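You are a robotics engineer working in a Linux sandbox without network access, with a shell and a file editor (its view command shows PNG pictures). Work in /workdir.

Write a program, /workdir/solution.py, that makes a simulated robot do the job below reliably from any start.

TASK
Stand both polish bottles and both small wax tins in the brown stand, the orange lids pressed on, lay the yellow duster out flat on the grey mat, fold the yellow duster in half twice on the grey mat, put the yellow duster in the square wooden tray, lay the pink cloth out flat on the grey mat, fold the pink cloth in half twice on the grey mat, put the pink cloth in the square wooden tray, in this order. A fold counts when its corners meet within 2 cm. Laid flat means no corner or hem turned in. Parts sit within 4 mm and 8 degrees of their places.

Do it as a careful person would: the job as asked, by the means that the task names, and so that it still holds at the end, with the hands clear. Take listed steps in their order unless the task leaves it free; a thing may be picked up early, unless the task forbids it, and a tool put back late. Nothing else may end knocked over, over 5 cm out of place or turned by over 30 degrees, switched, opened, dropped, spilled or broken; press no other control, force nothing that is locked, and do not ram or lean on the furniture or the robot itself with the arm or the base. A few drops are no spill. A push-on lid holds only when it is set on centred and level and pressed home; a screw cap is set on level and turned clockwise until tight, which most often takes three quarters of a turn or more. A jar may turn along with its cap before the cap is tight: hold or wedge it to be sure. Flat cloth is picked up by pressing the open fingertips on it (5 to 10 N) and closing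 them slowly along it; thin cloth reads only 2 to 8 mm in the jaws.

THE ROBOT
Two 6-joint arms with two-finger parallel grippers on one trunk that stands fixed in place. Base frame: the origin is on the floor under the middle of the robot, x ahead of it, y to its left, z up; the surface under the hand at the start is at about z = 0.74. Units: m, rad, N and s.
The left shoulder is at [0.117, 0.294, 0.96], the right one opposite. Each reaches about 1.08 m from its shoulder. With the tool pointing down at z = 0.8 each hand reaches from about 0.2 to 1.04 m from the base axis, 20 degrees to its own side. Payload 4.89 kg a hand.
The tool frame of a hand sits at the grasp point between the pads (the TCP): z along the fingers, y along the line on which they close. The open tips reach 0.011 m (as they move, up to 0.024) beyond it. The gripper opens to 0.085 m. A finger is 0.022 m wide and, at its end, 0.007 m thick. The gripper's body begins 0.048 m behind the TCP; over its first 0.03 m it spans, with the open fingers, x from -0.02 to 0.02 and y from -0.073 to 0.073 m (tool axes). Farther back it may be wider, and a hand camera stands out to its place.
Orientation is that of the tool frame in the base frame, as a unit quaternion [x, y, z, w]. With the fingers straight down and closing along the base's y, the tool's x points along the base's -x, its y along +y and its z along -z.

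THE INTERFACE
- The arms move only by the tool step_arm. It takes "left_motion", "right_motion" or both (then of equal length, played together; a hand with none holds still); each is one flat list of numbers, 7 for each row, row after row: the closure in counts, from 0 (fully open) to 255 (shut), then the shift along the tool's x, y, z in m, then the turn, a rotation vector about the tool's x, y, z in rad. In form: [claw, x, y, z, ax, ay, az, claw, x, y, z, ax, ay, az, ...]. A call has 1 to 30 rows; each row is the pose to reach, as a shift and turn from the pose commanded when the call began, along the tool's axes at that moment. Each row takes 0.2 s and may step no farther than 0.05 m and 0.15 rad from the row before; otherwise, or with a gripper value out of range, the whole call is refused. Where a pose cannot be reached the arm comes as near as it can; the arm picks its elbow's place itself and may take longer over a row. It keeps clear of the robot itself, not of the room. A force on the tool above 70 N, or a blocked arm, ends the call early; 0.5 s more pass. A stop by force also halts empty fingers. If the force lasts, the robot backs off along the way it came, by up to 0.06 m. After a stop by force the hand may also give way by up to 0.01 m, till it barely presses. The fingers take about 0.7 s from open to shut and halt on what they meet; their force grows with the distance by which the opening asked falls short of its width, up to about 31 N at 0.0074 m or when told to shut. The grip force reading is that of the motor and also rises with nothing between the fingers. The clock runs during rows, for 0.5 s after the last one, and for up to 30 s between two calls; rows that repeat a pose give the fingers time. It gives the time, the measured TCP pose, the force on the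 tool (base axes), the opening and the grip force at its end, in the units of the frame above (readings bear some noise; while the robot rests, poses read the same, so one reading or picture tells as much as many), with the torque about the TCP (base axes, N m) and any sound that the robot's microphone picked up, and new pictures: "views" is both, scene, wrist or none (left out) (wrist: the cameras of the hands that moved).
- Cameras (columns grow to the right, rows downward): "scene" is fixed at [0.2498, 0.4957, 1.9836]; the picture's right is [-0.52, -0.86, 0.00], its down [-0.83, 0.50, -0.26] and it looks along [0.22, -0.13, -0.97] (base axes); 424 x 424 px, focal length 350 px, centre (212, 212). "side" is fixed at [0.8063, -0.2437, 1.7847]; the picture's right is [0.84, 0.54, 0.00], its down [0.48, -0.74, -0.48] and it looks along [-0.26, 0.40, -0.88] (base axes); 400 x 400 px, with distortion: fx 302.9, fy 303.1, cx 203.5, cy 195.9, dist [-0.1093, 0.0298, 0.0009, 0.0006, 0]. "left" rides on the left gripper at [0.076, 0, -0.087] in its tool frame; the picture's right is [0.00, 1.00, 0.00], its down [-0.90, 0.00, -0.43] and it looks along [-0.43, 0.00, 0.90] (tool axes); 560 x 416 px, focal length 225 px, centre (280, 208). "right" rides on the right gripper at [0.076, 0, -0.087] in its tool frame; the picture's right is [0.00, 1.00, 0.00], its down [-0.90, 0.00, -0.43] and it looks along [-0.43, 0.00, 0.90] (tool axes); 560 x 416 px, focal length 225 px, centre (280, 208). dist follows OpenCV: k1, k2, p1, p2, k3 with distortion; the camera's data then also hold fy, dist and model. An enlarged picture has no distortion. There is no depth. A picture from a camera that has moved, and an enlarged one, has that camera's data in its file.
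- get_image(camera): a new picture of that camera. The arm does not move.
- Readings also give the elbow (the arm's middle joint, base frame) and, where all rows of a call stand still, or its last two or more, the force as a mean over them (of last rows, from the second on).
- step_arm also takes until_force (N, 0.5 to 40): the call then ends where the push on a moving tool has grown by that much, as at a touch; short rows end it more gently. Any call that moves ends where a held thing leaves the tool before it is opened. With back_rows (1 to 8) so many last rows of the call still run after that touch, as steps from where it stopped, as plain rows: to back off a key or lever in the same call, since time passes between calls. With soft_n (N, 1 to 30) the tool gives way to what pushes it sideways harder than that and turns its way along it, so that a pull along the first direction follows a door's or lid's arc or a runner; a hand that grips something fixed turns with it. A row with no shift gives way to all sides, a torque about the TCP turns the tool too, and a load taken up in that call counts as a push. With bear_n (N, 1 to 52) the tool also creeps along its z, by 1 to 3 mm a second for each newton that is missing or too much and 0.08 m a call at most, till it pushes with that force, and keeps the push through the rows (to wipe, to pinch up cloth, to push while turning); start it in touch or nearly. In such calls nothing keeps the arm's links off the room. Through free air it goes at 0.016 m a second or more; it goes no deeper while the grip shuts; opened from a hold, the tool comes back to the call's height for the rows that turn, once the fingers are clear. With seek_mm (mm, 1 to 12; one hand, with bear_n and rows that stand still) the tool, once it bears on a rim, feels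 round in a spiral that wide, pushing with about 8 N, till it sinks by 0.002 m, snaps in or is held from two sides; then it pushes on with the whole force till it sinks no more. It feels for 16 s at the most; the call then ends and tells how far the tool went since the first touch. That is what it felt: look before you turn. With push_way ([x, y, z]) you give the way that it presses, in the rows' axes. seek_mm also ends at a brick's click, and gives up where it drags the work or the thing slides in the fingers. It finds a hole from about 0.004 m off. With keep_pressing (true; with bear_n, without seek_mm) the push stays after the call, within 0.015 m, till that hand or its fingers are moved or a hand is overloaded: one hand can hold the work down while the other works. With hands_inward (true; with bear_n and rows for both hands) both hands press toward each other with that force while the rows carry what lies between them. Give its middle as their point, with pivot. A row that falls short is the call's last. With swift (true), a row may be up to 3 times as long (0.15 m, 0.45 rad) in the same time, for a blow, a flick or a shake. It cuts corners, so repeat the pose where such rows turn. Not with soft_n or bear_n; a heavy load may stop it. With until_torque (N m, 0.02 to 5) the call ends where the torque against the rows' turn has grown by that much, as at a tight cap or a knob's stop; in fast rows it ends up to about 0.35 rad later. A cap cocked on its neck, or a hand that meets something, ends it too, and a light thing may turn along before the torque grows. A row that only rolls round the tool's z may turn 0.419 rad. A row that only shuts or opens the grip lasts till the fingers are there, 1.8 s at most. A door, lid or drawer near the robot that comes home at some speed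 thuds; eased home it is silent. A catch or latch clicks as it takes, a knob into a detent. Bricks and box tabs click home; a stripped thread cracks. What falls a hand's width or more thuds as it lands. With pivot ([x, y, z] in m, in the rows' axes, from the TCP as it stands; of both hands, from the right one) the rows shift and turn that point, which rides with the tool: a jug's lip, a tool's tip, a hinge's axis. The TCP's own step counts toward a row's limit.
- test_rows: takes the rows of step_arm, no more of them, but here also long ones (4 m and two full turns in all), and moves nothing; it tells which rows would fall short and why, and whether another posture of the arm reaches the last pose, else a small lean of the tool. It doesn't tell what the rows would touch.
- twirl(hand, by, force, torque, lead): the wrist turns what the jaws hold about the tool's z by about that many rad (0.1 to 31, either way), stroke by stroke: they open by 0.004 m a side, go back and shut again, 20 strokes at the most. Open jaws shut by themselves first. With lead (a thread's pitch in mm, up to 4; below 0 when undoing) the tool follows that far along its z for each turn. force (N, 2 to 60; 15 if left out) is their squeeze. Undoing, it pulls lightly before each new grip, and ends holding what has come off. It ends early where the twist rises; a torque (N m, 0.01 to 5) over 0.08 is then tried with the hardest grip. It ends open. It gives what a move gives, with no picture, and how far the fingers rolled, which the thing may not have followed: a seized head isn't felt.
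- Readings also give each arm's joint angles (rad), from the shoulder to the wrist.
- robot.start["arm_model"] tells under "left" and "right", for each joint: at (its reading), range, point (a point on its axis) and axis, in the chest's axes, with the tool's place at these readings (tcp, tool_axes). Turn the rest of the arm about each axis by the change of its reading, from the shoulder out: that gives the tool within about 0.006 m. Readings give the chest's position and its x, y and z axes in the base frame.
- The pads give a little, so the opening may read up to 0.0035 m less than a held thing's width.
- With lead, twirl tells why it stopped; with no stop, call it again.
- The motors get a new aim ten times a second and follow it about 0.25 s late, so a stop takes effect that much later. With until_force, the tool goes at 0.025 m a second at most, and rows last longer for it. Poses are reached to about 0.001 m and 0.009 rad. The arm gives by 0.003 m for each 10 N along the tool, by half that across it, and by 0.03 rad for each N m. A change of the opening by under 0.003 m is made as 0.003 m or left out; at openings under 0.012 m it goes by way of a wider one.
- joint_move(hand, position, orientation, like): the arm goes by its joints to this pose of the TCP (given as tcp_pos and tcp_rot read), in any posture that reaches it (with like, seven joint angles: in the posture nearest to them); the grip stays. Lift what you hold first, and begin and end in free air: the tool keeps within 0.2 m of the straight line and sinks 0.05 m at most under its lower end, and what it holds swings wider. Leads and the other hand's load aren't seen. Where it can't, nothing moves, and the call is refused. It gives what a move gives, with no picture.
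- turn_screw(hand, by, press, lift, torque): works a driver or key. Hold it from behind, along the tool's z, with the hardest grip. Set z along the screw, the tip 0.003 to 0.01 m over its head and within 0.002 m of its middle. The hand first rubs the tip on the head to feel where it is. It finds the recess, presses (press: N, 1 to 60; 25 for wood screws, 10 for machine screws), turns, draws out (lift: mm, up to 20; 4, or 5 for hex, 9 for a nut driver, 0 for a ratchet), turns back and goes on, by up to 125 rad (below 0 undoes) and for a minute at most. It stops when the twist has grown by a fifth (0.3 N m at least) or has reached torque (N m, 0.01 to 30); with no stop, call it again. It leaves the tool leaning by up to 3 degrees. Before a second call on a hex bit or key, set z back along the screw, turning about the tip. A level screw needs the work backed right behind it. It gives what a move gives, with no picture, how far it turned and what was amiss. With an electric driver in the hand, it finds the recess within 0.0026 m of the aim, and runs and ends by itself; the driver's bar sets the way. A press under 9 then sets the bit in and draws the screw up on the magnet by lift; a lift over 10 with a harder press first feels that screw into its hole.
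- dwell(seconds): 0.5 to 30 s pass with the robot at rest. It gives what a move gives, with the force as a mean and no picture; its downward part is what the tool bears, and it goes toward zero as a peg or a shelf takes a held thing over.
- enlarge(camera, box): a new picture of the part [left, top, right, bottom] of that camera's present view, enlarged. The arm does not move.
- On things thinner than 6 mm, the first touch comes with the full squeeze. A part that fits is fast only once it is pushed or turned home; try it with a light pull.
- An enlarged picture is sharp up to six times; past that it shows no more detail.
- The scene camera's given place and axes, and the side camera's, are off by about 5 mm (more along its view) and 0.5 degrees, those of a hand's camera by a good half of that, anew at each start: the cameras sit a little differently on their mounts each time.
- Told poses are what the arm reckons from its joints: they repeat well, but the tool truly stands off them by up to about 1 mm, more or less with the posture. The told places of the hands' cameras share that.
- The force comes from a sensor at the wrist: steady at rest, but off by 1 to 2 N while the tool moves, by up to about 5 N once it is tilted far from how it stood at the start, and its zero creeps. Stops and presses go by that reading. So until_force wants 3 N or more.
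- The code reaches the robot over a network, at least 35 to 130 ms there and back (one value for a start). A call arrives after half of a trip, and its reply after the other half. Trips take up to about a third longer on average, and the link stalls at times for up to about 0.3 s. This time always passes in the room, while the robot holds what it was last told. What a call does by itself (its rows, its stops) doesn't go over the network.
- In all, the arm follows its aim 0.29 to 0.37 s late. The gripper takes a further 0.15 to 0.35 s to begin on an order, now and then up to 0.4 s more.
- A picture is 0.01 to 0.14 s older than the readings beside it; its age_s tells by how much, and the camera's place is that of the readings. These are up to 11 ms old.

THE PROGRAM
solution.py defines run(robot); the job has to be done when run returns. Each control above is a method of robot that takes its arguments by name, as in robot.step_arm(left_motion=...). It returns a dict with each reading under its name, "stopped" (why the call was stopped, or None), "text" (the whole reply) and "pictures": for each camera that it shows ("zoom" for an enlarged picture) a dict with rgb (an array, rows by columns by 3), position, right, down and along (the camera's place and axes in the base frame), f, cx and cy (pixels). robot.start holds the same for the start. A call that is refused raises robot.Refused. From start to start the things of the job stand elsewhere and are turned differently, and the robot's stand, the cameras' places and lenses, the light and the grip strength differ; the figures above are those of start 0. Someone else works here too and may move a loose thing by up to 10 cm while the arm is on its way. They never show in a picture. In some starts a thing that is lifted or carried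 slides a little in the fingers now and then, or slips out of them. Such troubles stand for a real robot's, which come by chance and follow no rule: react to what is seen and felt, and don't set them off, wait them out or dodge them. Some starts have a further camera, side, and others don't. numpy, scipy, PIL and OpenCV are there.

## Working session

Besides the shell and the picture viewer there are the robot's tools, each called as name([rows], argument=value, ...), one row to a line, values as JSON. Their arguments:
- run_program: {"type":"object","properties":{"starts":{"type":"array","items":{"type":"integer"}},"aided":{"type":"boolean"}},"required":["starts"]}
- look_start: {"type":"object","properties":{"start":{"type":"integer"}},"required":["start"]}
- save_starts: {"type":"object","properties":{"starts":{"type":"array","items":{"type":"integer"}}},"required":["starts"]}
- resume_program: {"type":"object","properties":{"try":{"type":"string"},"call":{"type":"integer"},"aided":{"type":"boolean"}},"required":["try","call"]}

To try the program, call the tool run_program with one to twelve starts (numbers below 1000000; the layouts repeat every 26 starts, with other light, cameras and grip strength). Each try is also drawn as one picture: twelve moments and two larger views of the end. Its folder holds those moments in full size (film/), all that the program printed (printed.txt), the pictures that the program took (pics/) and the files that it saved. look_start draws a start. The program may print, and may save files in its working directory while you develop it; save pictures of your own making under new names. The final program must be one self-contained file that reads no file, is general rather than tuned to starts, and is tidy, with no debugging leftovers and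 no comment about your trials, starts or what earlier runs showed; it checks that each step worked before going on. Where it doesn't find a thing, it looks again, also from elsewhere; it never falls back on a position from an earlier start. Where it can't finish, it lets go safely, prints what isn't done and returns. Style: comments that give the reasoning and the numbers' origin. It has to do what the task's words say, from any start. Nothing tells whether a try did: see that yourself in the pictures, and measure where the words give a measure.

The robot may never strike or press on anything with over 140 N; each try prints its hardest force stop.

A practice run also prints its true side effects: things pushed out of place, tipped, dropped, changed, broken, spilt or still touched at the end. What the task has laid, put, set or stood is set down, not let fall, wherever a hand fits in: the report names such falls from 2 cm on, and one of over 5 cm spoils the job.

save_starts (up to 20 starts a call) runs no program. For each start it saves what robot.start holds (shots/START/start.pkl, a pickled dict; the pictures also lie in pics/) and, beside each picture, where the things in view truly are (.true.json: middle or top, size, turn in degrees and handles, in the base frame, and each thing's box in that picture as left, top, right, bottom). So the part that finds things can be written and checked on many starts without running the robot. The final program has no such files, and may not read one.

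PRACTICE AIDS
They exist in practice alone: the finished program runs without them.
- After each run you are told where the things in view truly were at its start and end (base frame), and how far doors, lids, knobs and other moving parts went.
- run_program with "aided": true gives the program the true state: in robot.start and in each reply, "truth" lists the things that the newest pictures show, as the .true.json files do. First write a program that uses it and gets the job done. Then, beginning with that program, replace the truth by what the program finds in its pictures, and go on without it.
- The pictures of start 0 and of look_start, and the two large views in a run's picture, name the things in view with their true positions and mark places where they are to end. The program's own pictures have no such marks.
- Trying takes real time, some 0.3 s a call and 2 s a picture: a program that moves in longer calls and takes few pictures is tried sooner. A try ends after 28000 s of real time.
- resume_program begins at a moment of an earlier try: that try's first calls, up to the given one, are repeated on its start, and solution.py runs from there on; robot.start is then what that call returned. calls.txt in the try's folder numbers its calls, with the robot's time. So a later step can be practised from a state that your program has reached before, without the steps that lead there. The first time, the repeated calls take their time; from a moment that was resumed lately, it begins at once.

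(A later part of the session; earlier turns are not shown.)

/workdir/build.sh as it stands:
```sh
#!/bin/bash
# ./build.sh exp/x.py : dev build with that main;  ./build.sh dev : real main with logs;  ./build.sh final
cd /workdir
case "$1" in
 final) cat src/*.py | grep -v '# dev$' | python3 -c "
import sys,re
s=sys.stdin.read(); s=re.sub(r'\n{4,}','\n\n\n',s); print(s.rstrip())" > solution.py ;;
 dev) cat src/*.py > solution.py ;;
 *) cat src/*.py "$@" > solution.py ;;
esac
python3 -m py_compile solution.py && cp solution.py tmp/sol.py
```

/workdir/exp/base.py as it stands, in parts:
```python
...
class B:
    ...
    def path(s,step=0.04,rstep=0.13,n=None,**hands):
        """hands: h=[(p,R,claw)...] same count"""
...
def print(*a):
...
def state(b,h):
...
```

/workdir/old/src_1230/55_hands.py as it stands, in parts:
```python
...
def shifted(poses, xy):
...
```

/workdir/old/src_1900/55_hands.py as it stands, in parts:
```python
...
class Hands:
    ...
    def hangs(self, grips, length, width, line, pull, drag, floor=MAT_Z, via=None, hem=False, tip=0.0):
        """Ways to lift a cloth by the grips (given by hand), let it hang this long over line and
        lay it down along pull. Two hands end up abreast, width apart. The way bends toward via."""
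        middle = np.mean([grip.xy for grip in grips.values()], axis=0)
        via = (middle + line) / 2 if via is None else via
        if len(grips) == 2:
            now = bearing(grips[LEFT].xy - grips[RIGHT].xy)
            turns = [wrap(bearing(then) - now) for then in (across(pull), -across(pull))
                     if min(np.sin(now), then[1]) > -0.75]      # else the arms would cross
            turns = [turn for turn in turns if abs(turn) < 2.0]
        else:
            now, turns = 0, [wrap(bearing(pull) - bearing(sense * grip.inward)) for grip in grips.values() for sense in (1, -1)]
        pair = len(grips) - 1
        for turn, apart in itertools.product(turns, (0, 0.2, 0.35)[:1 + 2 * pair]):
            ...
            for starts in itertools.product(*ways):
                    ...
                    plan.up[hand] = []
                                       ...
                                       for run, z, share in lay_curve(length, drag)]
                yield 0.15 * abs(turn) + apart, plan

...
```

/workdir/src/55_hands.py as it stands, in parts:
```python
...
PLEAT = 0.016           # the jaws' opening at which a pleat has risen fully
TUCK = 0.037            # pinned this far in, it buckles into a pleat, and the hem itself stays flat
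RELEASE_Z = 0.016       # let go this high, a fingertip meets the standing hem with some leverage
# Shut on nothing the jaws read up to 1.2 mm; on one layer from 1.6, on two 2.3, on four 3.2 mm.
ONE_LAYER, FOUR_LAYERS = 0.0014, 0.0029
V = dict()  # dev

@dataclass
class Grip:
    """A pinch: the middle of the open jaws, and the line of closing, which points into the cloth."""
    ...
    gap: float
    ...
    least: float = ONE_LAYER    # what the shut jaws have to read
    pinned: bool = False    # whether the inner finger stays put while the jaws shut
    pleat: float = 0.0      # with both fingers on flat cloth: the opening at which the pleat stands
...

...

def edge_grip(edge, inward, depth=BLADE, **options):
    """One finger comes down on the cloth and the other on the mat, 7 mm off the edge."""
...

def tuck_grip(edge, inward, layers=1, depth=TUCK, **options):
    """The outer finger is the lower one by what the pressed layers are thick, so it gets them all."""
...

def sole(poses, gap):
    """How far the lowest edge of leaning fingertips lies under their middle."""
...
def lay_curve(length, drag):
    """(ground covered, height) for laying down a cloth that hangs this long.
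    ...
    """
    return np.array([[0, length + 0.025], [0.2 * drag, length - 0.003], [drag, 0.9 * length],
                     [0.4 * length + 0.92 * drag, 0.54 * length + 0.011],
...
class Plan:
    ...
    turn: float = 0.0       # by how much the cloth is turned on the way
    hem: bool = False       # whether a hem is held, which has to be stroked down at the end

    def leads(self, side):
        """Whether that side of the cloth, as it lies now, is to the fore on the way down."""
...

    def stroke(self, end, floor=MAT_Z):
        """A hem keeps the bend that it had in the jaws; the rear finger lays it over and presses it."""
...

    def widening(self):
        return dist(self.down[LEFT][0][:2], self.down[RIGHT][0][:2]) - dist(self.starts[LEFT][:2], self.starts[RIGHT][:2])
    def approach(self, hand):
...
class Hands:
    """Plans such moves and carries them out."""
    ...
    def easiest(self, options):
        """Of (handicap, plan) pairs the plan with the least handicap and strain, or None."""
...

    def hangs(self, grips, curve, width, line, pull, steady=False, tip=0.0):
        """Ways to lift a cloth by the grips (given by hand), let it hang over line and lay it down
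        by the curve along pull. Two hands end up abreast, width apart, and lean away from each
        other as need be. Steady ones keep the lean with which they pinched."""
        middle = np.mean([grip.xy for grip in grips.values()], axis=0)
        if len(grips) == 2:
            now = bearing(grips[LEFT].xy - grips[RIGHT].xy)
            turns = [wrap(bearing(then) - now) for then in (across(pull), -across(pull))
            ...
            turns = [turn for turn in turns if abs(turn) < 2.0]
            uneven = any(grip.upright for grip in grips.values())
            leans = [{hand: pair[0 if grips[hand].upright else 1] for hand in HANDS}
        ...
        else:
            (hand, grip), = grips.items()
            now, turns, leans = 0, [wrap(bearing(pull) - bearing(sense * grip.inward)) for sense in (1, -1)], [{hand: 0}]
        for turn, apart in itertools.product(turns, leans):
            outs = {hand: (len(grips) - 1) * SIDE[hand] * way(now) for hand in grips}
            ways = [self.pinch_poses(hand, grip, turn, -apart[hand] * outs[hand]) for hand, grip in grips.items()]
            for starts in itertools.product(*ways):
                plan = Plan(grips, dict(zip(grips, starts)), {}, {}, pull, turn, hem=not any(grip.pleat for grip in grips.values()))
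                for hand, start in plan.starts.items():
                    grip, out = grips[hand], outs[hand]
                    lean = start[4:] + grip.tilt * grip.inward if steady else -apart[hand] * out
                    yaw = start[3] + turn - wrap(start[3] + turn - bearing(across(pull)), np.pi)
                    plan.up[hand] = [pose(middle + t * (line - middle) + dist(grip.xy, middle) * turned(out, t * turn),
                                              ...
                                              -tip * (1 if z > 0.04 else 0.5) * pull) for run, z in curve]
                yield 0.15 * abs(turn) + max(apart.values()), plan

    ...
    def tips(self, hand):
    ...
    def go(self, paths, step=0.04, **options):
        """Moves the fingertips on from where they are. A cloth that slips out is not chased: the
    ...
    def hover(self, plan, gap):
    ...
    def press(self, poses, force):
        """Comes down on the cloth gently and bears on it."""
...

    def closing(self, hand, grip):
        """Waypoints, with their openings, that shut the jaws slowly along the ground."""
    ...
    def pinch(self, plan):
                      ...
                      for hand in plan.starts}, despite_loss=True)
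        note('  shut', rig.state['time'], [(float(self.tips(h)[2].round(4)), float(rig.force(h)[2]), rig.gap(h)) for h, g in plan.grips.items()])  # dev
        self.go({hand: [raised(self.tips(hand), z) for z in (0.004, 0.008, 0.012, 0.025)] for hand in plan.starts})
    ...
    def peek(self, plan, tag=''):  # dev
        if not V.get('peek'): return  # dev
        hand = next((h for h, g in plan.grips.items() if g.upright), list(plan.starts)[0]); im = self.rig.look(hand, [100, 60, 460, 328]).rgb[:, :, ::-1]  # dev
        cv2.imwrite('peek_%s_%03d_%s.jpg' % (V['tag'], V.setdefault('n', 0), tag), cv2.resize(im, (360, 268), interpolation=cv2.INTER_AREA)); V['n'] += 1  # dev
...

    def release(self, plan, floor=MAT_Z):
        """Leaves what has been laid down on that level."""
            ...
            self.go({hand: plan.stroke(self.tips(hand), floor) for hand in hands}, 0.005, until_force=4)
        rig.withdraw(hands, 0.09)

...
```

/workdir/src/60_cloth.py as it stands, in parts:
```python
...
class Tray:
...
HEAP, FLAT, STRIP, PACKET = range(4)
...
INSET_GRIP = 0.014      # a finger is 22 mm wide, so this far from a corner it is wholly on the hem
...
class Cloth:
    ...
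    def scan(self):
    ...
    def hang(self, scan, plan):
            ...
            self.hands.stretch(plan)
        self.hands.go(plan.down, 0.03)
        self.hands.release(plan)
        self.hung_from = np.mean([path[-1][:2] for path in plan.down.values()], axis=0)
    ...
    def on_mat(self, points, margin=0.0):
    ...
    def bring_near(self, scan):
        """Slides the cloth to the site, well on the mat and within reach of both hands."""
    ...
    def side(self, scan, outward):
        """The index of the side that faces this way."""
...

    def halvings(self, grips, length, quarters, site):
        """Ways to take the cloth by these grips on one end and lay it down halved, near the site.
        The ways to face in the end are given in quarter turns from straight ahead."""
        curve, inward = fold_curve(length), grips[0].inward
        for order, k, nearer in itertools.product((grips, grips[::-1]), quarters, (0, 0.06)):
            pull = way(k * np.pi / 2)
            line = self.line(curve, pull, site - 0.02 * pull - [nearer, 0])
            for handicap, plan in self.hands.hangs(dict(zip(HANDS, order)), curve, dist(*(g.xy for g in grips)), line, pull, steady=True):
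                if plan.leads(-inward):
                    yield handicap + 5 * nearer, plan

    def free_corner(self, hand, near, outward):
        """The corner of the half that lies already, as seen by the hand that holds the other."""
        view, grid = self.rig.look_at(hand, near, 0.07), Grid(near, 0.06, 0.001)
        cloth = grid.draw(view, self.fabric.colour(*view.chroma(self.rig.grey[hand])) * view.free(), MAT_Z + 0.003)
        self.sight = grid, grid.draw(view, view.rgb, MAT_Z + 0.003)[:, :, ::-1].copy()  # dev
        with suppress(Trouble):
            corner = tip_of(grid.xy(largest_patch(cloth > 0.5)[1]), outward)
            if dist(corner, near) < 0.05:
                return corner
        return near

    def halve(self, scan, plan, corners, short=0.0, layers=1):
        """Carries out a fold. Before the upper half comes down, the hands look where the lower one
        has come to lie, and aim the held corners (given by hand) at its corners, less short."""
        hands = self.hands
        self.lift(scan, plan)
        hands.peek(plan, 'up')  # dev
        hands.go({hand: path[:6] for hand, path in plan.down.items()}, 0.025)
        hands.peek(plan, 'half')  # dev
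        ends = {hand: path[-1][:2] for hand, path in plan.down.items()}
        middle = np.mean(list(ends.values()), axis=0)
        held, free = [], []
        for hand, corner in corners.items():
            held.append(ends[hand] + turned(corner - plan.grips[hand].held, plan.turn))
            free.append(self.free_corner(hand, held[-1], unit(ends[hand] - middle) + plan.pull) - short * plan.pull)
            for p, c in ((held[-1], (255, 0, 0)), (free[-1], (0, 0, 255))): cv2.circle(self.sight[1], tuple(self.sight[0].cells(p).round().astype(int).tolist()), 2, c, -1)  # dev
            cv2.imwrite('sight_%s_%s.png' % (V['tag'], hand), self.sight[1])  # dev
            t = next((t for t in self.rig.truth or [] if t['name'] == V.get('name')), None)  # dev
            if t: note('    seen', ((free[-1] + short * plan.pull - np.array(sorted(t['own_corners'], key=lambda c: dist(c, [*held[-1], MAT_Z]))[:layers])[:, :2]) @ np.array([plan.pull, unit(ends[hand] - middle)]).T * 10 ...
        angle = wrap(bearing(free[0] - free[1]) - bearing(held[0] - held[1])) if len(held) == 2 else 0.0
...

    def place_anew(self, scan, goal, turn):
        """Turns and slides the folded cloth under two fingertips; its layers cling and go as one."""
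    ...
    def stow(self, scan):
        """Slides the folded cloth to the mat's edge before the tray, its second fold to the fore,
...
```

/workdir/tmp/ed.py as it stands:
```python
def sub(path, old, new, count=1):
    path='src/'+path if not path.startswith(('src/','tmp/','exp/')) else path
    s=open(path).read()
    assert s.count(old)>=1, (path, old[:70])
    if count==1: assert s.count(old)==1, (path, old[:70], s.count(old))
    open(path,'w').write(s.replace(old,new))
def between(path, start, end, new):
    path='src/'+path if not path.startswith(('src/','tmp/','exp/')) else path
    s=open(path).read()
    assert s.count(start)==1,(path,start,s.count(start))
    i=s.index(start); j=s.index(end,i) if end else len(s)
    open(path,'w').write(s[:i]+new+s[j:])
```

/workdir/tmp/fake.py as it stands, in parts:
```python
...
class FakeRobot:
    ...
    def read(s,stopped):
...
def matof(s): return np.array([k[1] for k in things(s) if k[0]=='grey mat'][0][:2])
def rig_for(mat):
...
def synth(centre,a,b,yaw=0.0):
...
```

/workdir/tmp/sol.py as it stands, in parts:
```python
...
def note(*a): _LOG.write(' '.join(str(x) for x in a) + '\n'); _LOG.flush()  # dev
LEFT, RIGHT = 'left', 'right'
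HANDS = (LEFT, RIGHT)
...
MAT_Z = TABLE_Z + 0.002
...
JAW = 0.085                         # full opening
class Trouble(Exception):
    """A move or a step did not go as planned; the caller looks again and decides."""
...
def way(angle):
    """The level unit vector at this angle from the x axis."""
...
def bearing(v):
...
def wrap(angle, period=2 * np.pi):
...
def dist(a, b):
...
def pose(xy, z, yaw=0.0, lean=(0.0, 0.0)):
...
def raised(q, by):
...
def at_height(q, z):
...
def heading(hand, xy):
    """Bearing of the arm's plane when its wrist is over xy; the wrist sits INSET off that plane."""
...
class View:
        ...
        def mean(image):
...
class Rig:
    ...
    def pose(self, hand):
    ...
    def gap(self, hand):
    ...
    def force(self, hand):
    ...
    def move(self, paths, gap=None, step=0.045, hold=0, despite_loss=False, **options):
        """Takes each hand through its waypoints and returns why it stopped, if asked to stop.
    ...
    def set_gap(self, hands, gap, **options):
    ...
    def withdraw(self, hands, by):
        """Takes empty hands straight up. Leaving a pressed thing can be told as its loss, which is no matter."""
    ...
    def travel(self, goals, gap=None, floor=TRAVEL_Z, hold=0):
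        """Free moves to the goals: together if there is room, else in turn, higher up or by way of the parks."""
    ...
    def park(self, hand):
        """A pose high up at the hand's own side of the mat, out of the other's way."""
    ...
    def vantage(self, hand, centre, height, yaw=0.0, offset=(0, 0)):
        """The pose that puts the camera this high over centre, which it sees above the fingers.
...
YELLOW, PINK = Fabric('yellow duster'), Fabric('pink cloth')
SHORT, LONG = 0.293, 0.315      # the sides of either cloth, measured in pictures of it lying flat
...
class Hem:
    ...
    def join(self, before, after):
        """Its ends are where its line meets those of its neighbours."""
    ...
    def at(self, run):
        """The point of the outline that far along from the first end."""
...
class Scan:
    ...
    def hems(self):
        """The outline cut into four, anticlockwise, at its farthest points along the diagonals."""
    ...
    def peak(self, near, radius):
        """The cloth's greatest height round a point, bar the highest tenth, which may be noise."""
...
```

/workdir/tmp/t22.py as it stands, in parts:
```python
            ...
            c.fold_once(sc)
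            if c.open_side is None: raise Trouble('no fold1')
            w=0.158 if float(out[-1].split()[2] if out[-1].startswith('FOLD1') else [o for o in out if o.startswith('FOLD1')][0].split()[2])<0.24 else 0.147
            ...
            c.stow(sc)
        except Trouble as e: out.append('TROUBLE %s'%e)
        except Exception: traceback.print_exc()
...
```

```bash
cd /workdir; cat > tmp/e1.py <<'E'
from ed import *
import re
H='src/55_hands.py'; C='src/60_cloth.py'
def cut(f,a,b,new=''):
    s=open(f).read(); i=s.index(a); j=s.index(b,i); open(f,'w').write(s[:i]+new+s[j:])
sub(H,"TUCK = 0.037            # pinned this far in, it buckles into a pleat, and the hem itself stays flat\n","")
cut(H,"    pinned: bool = False","def edge_grip","""    pleat: float = 0.0      # with both fingers on flat cloth: the opening at which bearing down ends
    hump: float = 0.0       # how much cloth a first stroke gathers, to make a taller pleat


""")
cut(H,"def tuck_grip","def sole")
cut(H,"    return np.array([[0, length + 0.025], [0.2 * drag","@dataclass\nclass Plan","""    return np.array([[0, length + 0.025], [0.15 * drag, length + 0.002], [drag, 0.88 * length],
                     [0.4 * length + 0.93 * drag, 0.54 * length + 0.011],
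                     [length + 0.82 * drag, RELEASE_Z + 0.012], [length + drag + 0.005, RELEASE_Z]])


""")
sub(H,"    hem: bool = False       # whether a hem is held, which has to be stroked down at the end\n","    hem: bool = False       # whether a hem is held, which has to be stroked down at the end\n    fold: bool = False      # whether a pleat is held, which the front finger has to slip out from under\n")
cut(H,"    def stroke(self","    def widening",'''    def leave(self, end):
        """The open fingers' way from the release on. A hem keeps the bend that it had in the jaws;
        the rear finger lays it over and presses it."""
        half = max(grip.gap for grip in self.grips.values()) / 2
        steps = ([(half, RELEASE_Z - 0.003), (half + 0.010, 0.008), (half + 0.015, 0.004), (half + 0.015, -0.006)] if self.hem
                 else [(0.025, RELEASE_Z + 0.02)] if self.fold else [])
        return [at_height(shifted(end, run * self.pull), MAT_Z + z) for run, z in steps]

    def whole(self):
        """All its poses, from a place over and beside the pinches on. Two hands may not get any
        farther apart than they began, so their way down is gone through that way as well."""
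        paths = {}
        for hand, start in self.starts.items():
            down = [*self.down[hand], *self.leave(self.down[hand][-1])[:3]]
            paths[hand] = [*self.approach(hand), start, *self.up[hand], *down]
            if len(self.starts) == 2 and self.widening() > 0.01:
                paths[hand] += list(shifted(down[::-1], self.up[hand][-1][:2] - down[0][:2]))
        return paths

''')
sub(H,"pull, steady=False, tip=0.0):","pull, tip=0.0):")
sub(H,"other as need be. Steady ones keep the lean with which they pinched.","other as need be. With tip the fingers point backward by that angle on the way down.")
cut(H,"            uneven = any(","        else:\n            (hand, grip), = grips.items()","            leans = (0, 0.2, 0.35)\n")
sub(H,"for sense in (1, -1)], [{hand: 0}]","for sense in (1, -1)], [0]")
sub(H,"-apart[hand] * outs[hand])","-apart * outs[hand])")
sub(H,"turn, hem=not any(grip.pleat for grip in grips.values()))","turn, hem=not fold, fold=fold)")
sub(H,"        middle = np.mean([grip.xy for grip in grips.values()], axis=0)\n","        middle = np.mean([grip.xy for grip in grips.values()], axis=0)\n        fold = any(grip.pleat or grip.hump for grip in grips.values())\n")
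sub(H,"                    lean = start[4:] + grip.tilt * grip.inward if steady else -apart[hand] * out\n","                    lean = -apart * out\n")
sub(H,"max(apart.values()), plan","apart, plan")
cut(H,"    def closing(self","        note('  shut'",'''    def jaws(self, hands, gaps, rise=0.0, **options):
        """Takes the jaws through these openings, a row each, with the hands in place or raised."""
        rig = self.rig
        rig.move({hand: [np.r_[raised(rig.pose(hand), rise), gap] for gap in gaps] for hand in hands}, despite_loss=True, **options)

    def pinch(self, plan):
        """Presses the open fingertips down, shuts them slowly and checks the catch a little higher."""
        rig, grip = self.rig, next(iter(plan.grips.values()))
        self.hover(plan, grip.gap)
        self.press(plan.starts, grip.force)
        self.peek(plan, 'pressed')  # dev
        note('  bear', rig.state['time'], [(float(self.tips(h)[2].round(4)), float(rig.force(h)[2])) for h in plan.starts])  # dev
        if grip.hump:
            self.jaws(plan.starts, grip.gap - grip.hump * np.array([0.25, 0.5, 0.75, 1, 1]), bear_n=grip.force)
            self.jaws(plan.starts, (grip.gap - grip.hump, grip.gap, grip.gap), 0.009)
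            self.press(plan.starts, grip.force)
        if grip.pleat:      # once it stands, fingers that bore down any longer would drag it askew
            self.jaws(plan.starts, np.linspace(grip.gap, grip.pleat, 6)[1:], bear_n=grip.force)
            self.jaws(plan.starts, (grip.pleat, grip.pleat, grip.pleat / 2, 0, 0), 0.004)
        else:
            self.jaws(plan.starts, (*np.linspace(grip.gap, 0.01, 7)[1:], 0, 0), bear_n=grip.force)
''')
sub(H,"hand = next((h for h, g in plan.grips.items() if g.upright), list(plan.starts)[0]);","hand = V.get('peeker') if V.get('peeker') in plan.starts else list(plan.starts)[0];")
cut(H,"    def release(self","        rig.withdraw(hands, 0.09)",'''    def release(self, plan):
        """Leaves what has been laid down."""
        rig, hands = self.rig, list(plan.starts)
        note('  laid', rig.state['time'], [rig.gap(h) for h in hands])  # dev
        self.peek(plan, 'laid')  # dev
        rig.set_gap(hands, max(grip.gap for grip in plan.grips.values()), despite_loss=True)
        if plan.hem:
            self.go({hand: plan.leave(self.tips(hand)) for hand in hands}, 0.005, until_force=4)
        elif plan.fold:
            self.go({hand: plan.leave(self.tips(hand)) for hand in hands}, 0.01)
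''')
sub(C,"""        self.hands.go(plan.down, 0.03)
""","""        if plan.fold: self.hands.peek(plan, 'up')  # dev
        self.hands.go({hand: path[:3] for hand, path in plan.down.items()}, 0.015 if plan.fold else 0.03)
        self.hands.go({hand: path[3:] for hand, path in plan.down.items()}, 0.03)
""")
cut(C,"    def halvings(self","    def place_anew",'''    def halvings(self, grips, length, quarters, site):
        """Ways to hang the cloth by pleats on its middle line, so that its halves of this length hang
        level, and lay it down near the site. The ways to go are given in quarter turns from ahead.

        Bent from hanging to lying, each layer would gain 6 mm on the one below. Fingers that point
        backward bend it the other way first, which makes up for that.
        """
        for order, k, drag, tip in itertools.product((grips, grips[::-1]), quarters, (0.11, 0.08), (1.1, 0.9, 0.6)):
            pull, curve = way(k * np.pi / 2), lay_curve(length, drag)
            line = self.line(curve, pull, site - drag / 2 * pull)
            for handicap, plan in self.hands.hangs(dict(zip(HANDS, order)), curve, dist(*(g.xy for g in grips)), line, pull, tip):
                plan.tip = tip  # dev
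                yield handicap + 8 * (0.11 - drag) + 4 * (1.1 - tip), plan

    def fold_once(self, scan):
        """Both hands pinch up the middles of the long hems, which leaves the wider strip. It is best
        laid down sideways, since the second fold needs it lying lengthwise.

        The half that leads comes to lie below. A corner of it that curls up would be turned under.
        """
        k = int(scan.hems[1].length + scan.hems[3].length > scan.hems[0].length + scan.hems[2].length)
        grips = [Grip(hem.at(hem.length / 2) + INSET_GRIP * hem.inward, hem.along, 0.046, pleat=PLEAT) for hem in scan.hems[k::2]]
        curls = [(hem, max(scan.peak(end, 0.03) for end in hem.ends)) for hem in scan.hems[1 - k::2]]
        plan = self.on_mat(scan.outline, 0.004) and self.hands.easiest(
            (handicap + 25 * curl + abs(plan.pull[0]), plan)
            for handicap, plan in self.halvings(grips, LONG / 2 - 0.018, (1, 2, 3), self.strip_site)
            for hem, curl in curls if plan.leads(-hem.inward))
        if not plan or (dist(scan.middle, self.site) > 0.06 and max(np.hypot(*q[4:]) for q in plan.starts.values()) > 0.25):
            return self.bring_near(scan)
        self.stage = FLAT
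        V['peek'] = True  # dev
        note('FOLD1', 'tip', plan.tip, 'span', round(dist(plan.grips[LEFT].xy, plan.grips[RIGHT].xy), 3), plan.pull.round(2), round(plan.turn, 2), [q[4:].round(2) for q in plan.starts.values()])  # dev
        self.hang(scan, plan)
        self.open_side = -plan.pull

    def fold_again(self, scan):
        """The same across the strip, with the hands abreast: only so is there room for them 10 cm apart.

        A pleat of two layers that is crushed squeezes the inner one out by 2 to 3 cm. So this one is
        gathered in two strokes, till its crown stands above the pads, which are 38 mm long.
        """
        free = self.side(scan, self.open_side)
        hump = float(self.hands.chance.choice([0.036, 0.05]))  # dev
        grips = [Grip(hem.at(hem.length / 2) + inset * hem.inward, hem.along, 0.08, least=FOUR_LAYERS, hump=hump)
                 for hem, inset in ((scan.hems[free], 0.02), (scan.hems[free - 2], 0.028))]
        length = (scan.hems[free].length - grips[0].gap - grips[0].hump) / 2
        plan = self.hands.easiest(self.halvings(grips, length, (2,), self.packet_site))
        if not plan:
            turn = wrap(np.pi / 2 - bearing(scan.hems[free].inward), np.pi)
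            if abs(turn) < 0.1 and dist(scan.middle, self.strip_site) < 0.02:
                raise Trouble('no second fold is within reach')
            return self.place_anew(scan, self.strip_site, turn)
        V['peeker'] = next(h for h in HANDS if plan.grips[h] is grips[0])  # dev
        note('FOLD2', 'hump', hump, 'tip', plan.tip, 'span', round(dist(plan.grips[LEFT].xy, plan.grips[RIGHT].xy), 3), V['peeker'], round(plan.turn, 2), [q[4:].round(2) for q in plan.starts.values()])  # dev
        self.hang(scan, plan)
        self.place += grips[0].hump * plan.pull
        self.ridge_side, self.open_side = plan.pull, -plan.pull

''')
E
PYTHONPATH=tmp python3 tmp/e1.py && ./build.sh dev && cat > tmp/t23.py <<'E'
from fake import *
import traceback
out=[]
sol.note=lambda *a: out.append(' '.join(map(str,a))) if not str(a[0]).startswith(('  bear','  shut','  lifted','  laid','  ironed','  stretch','  !!','  plans')) else None
Hands.peek=lambda *a: None
cv2.imwrite=lambda *a: None
V['tag']='x'
for s in map(int,sys.argv[1:]):
    mat=matof(s); print('==',s,mat)
    for rep in range(2):
        rig=rig_for(mat); tray=Tray(rig); tray.middle,tray.along=mat+[0.2-0.04*rep,-0.43],way(1.48+0.18*rep)
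        tray.find=lambda: rig.travel({LEFT: rig.park(LEFT), RIGHT: rig.vantage(RIGHT, tray.middle, 0.42, heading(RIGHT, tray.middle))}, JAW, hold=2)
        rig.truth=[]
        h=Hands(rig); h.chance=np.random.default_rng(s)
        c=Cloth(rig,h,tray,PINK); out.clear(); T=time.time()
        try:
            sc=synth(c.site,0.292,0.313,0.05+rep*np.pi/2)
            c.fold_once(sc)
            if c.open_side is None: raise Trouble('no fold1')
            for _ in range(2):
                if not c.ridge_side.any():
                    sc=synth(c.place,0.157,0.293,bearing(c.open_side)); out.append('%s'%c.on_mat(sc.outline)); c.fold_again(sc)
            sc=synth(c.place,0.148,0.158,bearing(c.ridge_side))
            out.append('%s %s'%(c.on_mat(sc.outline),(c.place-mat).round(2)))
            c.stow(sc)
            sc=synth(c.place,0.148,0.158,bearing(c.ridge_side))
            c.stow(sc)
        except Trouble as e: out.append('TROUBLE %s'%e)
        except Exception: traceback.print_exc()
        print('  ',' | '.join(re.sub(r'\[\[\[.*','',x.strip().replace('array','').replace(' ',''))[:62] for x in out),'%.1fs'%(time.time()-T))
E
export PYTHONPATH=$PYTHONPATH:tmp; (python3 tmp/t23.py 0 1 2 3 4 5 6 7 8 9 10 11 12 > tmp/o1.txt 2>&1 &  python3 tmp/t23.py 13 14 15 16 17 18 19 20 21 22 23 24 25 > tmp/o2.txt 2>&1; wait); cat tmp/o1.txt tmp/o2.txt | cut -c1-330
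```

```text
== 0 [0.605 0.405]
   FOLD1tip0.6span0.262[0.1.]-0.05[([0.,0.]),([0.,0.])] | True | FOLD2hump0.036tip0.9span0.108right-0.0[([0.,-0.35]),([-0.,0.35 | True[-0.08-0.14] | SHIFT['left'][0.303-0.021]1.48 | STOW['left']0.0[([-0.09,0.01,0.08])] 2.0s
   NUDGE[0.0.] | PAIR1.08True0.28[1.0.]plain0.39 | TROUBLEnofold1 2.8s
== 1 [0.755 0.205]
   FOLD1tip0.9span0.262[0.1.]-0.05[([0.,0.]),([0.22,0.01])] | True | FOLD2hump0.036tip1.1span0.108right-0.0[([0.,-0.35]),([-0.,0.35 | False[-0.22-0.14] | SHIFT['left'][0.403-0.017]1.48 | STOW['right']0.0[([-0.09,0.23,0.06])] 2.9s
   FOLD1tip0.9span0.262[0.1.]1.52[([0.,0.]),([0.,-0.])] | True | FOLD2hump0.036tip1.1span0.108right-0.0[([0.,-0.35]),([-0.,0.35 | False[-0.22-0.14] | SHIFT['left'][0.329-0.023]1.66 | STOW['right']-0.0[([0.09,-0.01,0.08])] 2.3s
== 2 [0.555 0.505]
   NUDGE[0.0.] | PAIR1.35True0.28[1.0.]plain0.39 | TROUBLEnofold1 2.2s
   NUDGE[0.0.] | PAIR1.09True0.26[-1.0.]plain0.39 | TROUBLEnofold1 3.0s
== 3 [0.605 0.355]
   FOLD1tip0.6span0.262[-0.-1.]-0.05[([0.,0.]),([0.,0.])] | True | FOLD2hump0.036tip0.9span0.108left-0.0[([-0.,-0.35]),([-0.,0.24 | True[-0.08-0.14] | SHIFT['left'][0.303-0.021]1.48 | STOW['left']0.0[([-0.09,0.01,0.08])] 2.2s
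   NUDGE[0.0.] | PAIR0.97True0.28[1.0.]plain0.39 | TROUBLEnofold1 2.6s
== 4 [0.855 0.005]
   FOLD1tip1.1span0.262[0.1.]-0.05[([0.22,0.01]),([0.,0.])] | True | FOLD2hump0.036tip1.1span0.108right-0.0[([-0.,-0.35]),([-0.,0.3 | False[-0.22-0.] | SHIFT['right'][0.403-0.152]1.48 | TROUBLEthewaytothetrayisoutofreach 2.7s
   FOLD1tip1.1span0.262[-0.-1.]1.52[([0.,0.]),([0.,-0.])] | True | FOLD2hump0.036tip1.1span0.108left-0.0[([-0.,-0.35]),([-0.,0.35 | travel0.0372 | False[-0.22-0.] | SHIFT['right'][0.315-0.16]1.66 | TROUBLEthewaytothetrayisoutofreach 2.5s
== 5 [0.655 0.405]
   FOLD1tip0.6span0.262[-0.-1.]-0.05[([0.,0.]),([0.,0.])] | True | FOLD2hump0.05tip0.9span0.108left-0.0[([-0.,-0.35]),([0.,0.24]) | True[-0.14-0.14] | SHIFT['left'][0.367-0.021]1.48 | STOW['left']0.0[([-0.09,0.01,0.08])] 2.0s
   NUDGE[0.0.] | PAIR0.97True0.26[-1.0.]plain0.34 | TROUBLEnofold1 2.7s
== 6 [0.705 0.405]
   FOLD1tip0.6span0.262[0.1.]-0.05[([0.,0.]),([0.,0.])] | True | FOLD2hump0.036tip1.1span0.108right-0.0[([0.,-0.35]),([-0.,0.35 | True[-0.18-0.14] | SHIFT['left'][0.403-0.021]1.48 | STOW['left']0.0[([-0.09,0.01,0.08])] 2.0s
   FOLD1tip1.1span0.262[-1.0.]-0.05[([0.,0.]),([-0.,0.])] | False | SHIFT['left'][0.018-0.]1.57 | True | FOLD2hump0.05tip0.9span0.108left-0.0[([-0.,-0.35]),([-0.,0.24] | True[-0.19-0.14] | SHIFT['left'][0.328-0.021]1.66 | STOW['left']-0.0[([0.09,-0.01,0.08])] 3.3s
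== 7 [0.655 0.005]
   FOLD1tip1.1span0.262[-0.-1.]-0.05[([0.,0.]),([0.,0.])] | True | FOLD2hump0.05tip1.1span0.108left-0.0[([-0.,-0.35]),([-0.,0.35] | travel0.032 | True[-0.14-0.] | SHIFT['right'][0.367-0.156]1.48 | STOW['right']0.0[([-0.09,0.01,0.08])] 2.2s
   FOLD1tip1.1span0.262[-0.-1.]1.52[([0.,0.]),([0.,-0.])] | True | FOLD2hump0.05tip1.1span0.108left-0.0[([-0.,-0.35]),([-0.,0.35] | True[-0.14-0.] | SHIFT['right'][0.278-0.156]1.66 | STOW['right']-0.0[([0.09,-0.01,0.08])] 2.1s
== 8 [0.655 0.455]
   FOLD1tip0.6span0.262[-0.-1.]-0.05[([0.,0.]),([0.,0.])] | True | FOLD2hump0.036tip0.9span0.108left-0.0[([-0.,-0.35]),([-0.,0.24 | True[-0.13-0.14] | SHIFT['left'][0.353-0.021]1.48 | STOW['left']0.0[([-0.09,0.01,0.08])] 2.1s
   NUDGE[0.0.] | PAIR1.06True0.26[-1.0.]plain0.34 | TROUBLEnofold1 3.1s
== 9 [0.655 0.405]
   FOLD1tip0.6span0.262[-0.-1.]-0.05[([0.,0.]),([0.,0.])] | True | FOLD2hump0.036tip0.9span0.108left-0.0[([-0.,-0.35]),([0.,0.24] | True[-0.13-0.14] | SHIFT['left'][0.353-0.021]1.48 | STOW['left']0.0[([-0.09,0.01,0.08])] 1.9s
   NUDGE[0.0.] | PAIR1.0True0.26[1.0.]plain0.39 | TROUBLEnofold1 2.7s
== 10 [0.555 0.455]
   FOLD1tip0.6span0.262[0.1.]-0.05[([0.,0.]),([0.,0.])] | True | FOLD2hump0.036tip0.6span0.108right-0.0[([0.,-0.35]),([0.,0.46] | True[-0.03-0.14] | SHIFT['left'][0.253-0.021]1.48 | STOW['left']0.0[([-0.09,0.01,0.08])] 2.2s
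   NUDGE[0.0.] | PAIR1.21True0.26[1.0.]plain0.39 | TROUBLEnofold1 2.7s
== 11 [0.555 0.405]
   FOLD1tip0.6span0.262[0.1.]-0.05[([0.,0.]),([0.,0.])] | True | FOLD2hump0.036tip0.6span0.108right-0.0[([0.,-0.35]),([-0.,0.35 | True[-0.03-0.14] | SHIFT['left'][0.253-0.021]1.48 | STOW['left']0.0[([-0.09,0.01,0.08])] 1.9s
   NUDGE[0.0.] | PAIR1.17True0.26[-1.0.]plain0.39 | TROUBLEnofold1 2.6s
== 12 [0.555 0.405]
   FOLD1tip0.6span0.262[0.1.]-0.05[([0.,0.]),([0.,0.])] | True | FOLD2hump0.05tip0.6span0.108right-0.0[([0.,-0.35]),([-0.,0.35] | True[-0.04-0.14] | SHIFT['left'][0.267-0.021]1.48 | STOW['left']0.0[([-0.09,0.01,0.08])] 1.9s
   NUDGE[0.0.] | PAIR1.21True0.26[-1.0.]plain0.39 | TROUBLEnofold1 2.5s
== 13 [0.855 0.005]
   FOLD1tip0.9span0.262[0.1.]-0.05[([0.22,0.01]),([0.,0.])] | True | FOLD2hump0.036tip1.1span0.108right-0.0[([-0.,-0.35]),([-0.,0.3 | False[-0.22-0.] | SHIFT['right'][0.403-0.152]1.48 | TROUBLEthewaytothetrayisoutofreach 2.8s
   FOLD1tip1.1span0.262[-0.-1.]1.52[([0.,0.]),([0.,-0.])] | True | FOLD2hump0.036tip1.1span0.108left-0.0[([-0.,-0.35]),([-0.,0.35 | False[-0.22-0.] | SHIFT['right'][0.315-0.16]1.66 | TROUBLEthewaytothetrayisoutofreach 2.8s
== 14 [0.605 0.355]
   FOLD1tip0.6span0.262[0.1.]-0.05[([0.,0.]),([0.,0.])] | True | FOLD2hump0.036tip0.9span0.108right-0.0[([-0.,-0.35]),([0.,0.35 | True[-0.08-0.14] | SHIFT['left'][0.303-0.021]1.48 | STOW['left']0.0[([-0.09,0.01,0.08])] 2.4s
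   NUDGE[0.0.] | PAIR1.15True0.28[0.1.]plain0.34 | TROUBLEnofold1 2.6s
== 15 [0.855 0.005]
   FOLD1tip0.9span0.262[0.1.]-0.05[([0.22,0.01]),([0.,0.])] | True | FOLD2hump0.05tip1.1span0.108right-0.0[([-0.,-0.35]),([-0.,0.35 | False[-0.23-0.] | SHIFT['right'][0.417-0.152]1.48 | TROUBLEthewaytothetrayisoutofreach 2.6s
   FOLD1tip1.1span0.262[0.1.]-1.62[([0.,0.]),([-0.,0.])] | True | FOLD2hump0.05tip1.1span0.108right-0.0[([-0.,-0.35]),([-0.,0.35 | False[-0.23-0.] | SHIFT['right'][0.329-0.16]1.66 | TROUBLEthewaytothetrayisoutofreach 2.5s
== 16 [0.555 0.455]
   FOLD1tip0.6span0.262[0.1.]-0.05[([0.,0.]),([0.,0.])] | True | FOLD2hump0.036tip0.6span0.108right-0.0[([0.,-0.35]),([0.,0.46] | True[-0.03-0.14] | SHIFT['left'][0.253-0.021]1.48 | STOW['left']0.0[([-0.09,0.01,0.08])] 2.2s
   NUDGE[0.0.] | PAIR0.92True0.26[1.0.]plain0.39 | TROUBLEnofold1 2.6s
== 17 [0.555 0.405]
   FOLD1tip0.6span0.262[0.1.]-0.05[([0.,0.]),([0.,0.])] | True | FOLD2hump0.036tip0.6span0.108right-0.0[([0.,-0.35]),([-0.,0.35 | True[-0.03-0.14] | SHIFT['left'][0.253-0.021]1.48 | STOW['left']0.0[([-0.09,0.01,0.08])] 1.9s
   NUDGE[0.0.] | PAIR1.22True0.28[1.0.]plain0.39 | TROUBLEnofold1 2.6s
== 18 [0.705 0.355]
   FOLD1tip0.6span0.262[0.1.]-0.05[([0.,0.]),([0.,0.])] | True | FOLD2hump0.05tip1.1span0.108right-0.0[([-0.,-0.35]),([0.,0.35] | True[-0.19-0.14] | SHIFT['left'][0.405-0.02]1.48 | STOW['right']0.0[([-0.09,0.55,0.03])] 1.8s
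   FOLD1tip1.1span0.262[-1.0.]-0.05[([0.,0.]),([-0.,0.])] | False | FOLD2hump0.05tip0.9span0.108right-1.57[([0.35,0.]),([-0.13,-0. | True[-0.19-0.14] | SHIFT['left'][0.328-0.021]1.66 | STOW['right']-0.0[([0.09,0.21,0.1])] 2.4s
== 19 [0.505 0.355]
   FOLD1tip0.6span0.262[0.1.]-0.05[([0.,0.]),([0.,0.])] | True | FOLD2hump0.036tip0.6span0.108right-0.0[([-0.,-0.35]),([-0.,0.3 | True[0.02-0.14] | SHIFT['right'][0.209-0.021]1.48 | STOW['right']0.0[([-0.09,0.01,0.08])] 2.3s
   NUDGE[0.0.] | PAIR1.16True0.26[-1.0.]plain0.39 | TROUBLEnofold1 2.5s
== 20 [0.605 0.455]
   FOLD1tip0.6span0.262[-0.-1.]-0.05[([0.,0.]),([0.,0.])] | True | FOLD2hump0.05tip0.6span0.108left-0.0[([-0.,-0.35]),([-0.,0.24] | True[-0.09-0.14] | SHIFT['left'][0.317-0.021]1.48 | STOW['left']0.0[([-0.09,0.01,0.08])] 2.2s
   NUDGE[0.0.] | PAIR1.21True0.26[-1.0.]plain0.34 | TROUBLEnofold1 2.9s
== 21 [0.555 0.405]
   FOLD1tip0.6span0.262[0.1.]-0.05[([0.,0.]),([0.,0.])] | True | FOLD2hump0.036tip0.6span0.108right-0.0[([0.,-0.35]),([-0.,0.35 | True[-0.03-0.14] | SHIFT['left'][0.253-0.021]1.48 | STOW['left']0.0[([-0.09,0.01,0.08])] 2.0s
   NUDGE[0.0.] | PAIR1.04True0.26[-1.0.]plain0.39 | TROUBLEnofold1 2.7s
== 22 [0.655 0.455]
   FOLD1tip0.6span0.262[-0.-1.]-0.05[([0.,0.]),([0.,0.])] | True | FOLD2hump0.036tip0.9span0.108left-0.0[([-0.,-0.35]),([-0.,0.24 | True[-0.13-0.14] | SHIFT['left'][0.353-0.021]1.48 | STOW['left']0.0[([-0.09,0.01,0.08])] 2.1s
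   NUDGE[0.0.] | PAIR1.38True0.28[1.0.]plain0.34 | TROUBLEnofold1 2.8s
== 23 [0.705 0.055]
   FOLD1tip0.9span0.262[-0.-1.]-0.05[([0.,0.]),([0.,0.])] | True | FOLD2hump0.05tip1.1span0.108left-0.0[([-0.,-0.35]),([-0.,0.35] | True[-0.19-0.05] | SHIFT['right'][0.417-0.106]1.48 | STOW['right']0.0[([-0.09,0.01,0.08])] 2.2s
   FOLD1tip0.9span0.262[0.1.]1.52[([0.,0.]),([0.,-0.])] | True | FOLD2hump0.05tip1.1span0.108right-0.0[([-0.,-0.35]),([0.,0.35] | True[-0.19-0.05] | SHIFT['right'][0.328-0.106]1.66 | STOW['right']-0.0[([0.09,-0.01,0.08])] 2.3s
== 24 [0.555 0.455]
   FOLD1tip0.6span0.262[0.1.]-0.05[([0.,0.]),([0.,0.])] | True | FOLD2hump0.036tip0.6span0.108right-0.0[([0.,-0.35]),([0.,0.46] | True[-0.03-0.14] | SHIFT['left'][0.253-0.021]1.48 | STOW['left']0.0[([-0.09,0.01,0.08])] 2.1s
   NUDGE[0.0.] | PAIR1.31True0.26[1.0.]plain0.39 | TROUBLEnofold1 2.6s
== 25 [0.555 0.505]
   NUDGE[0.0.] | PAIR1.05True0.28[1.0.]plain0.39 | TROUBLEnofold1 2.3s
   NUDGE[0.0.] | PAIR1.04True0.26[-1.0.]plain0.39 | TROUBLEnofold1 3.0s
```

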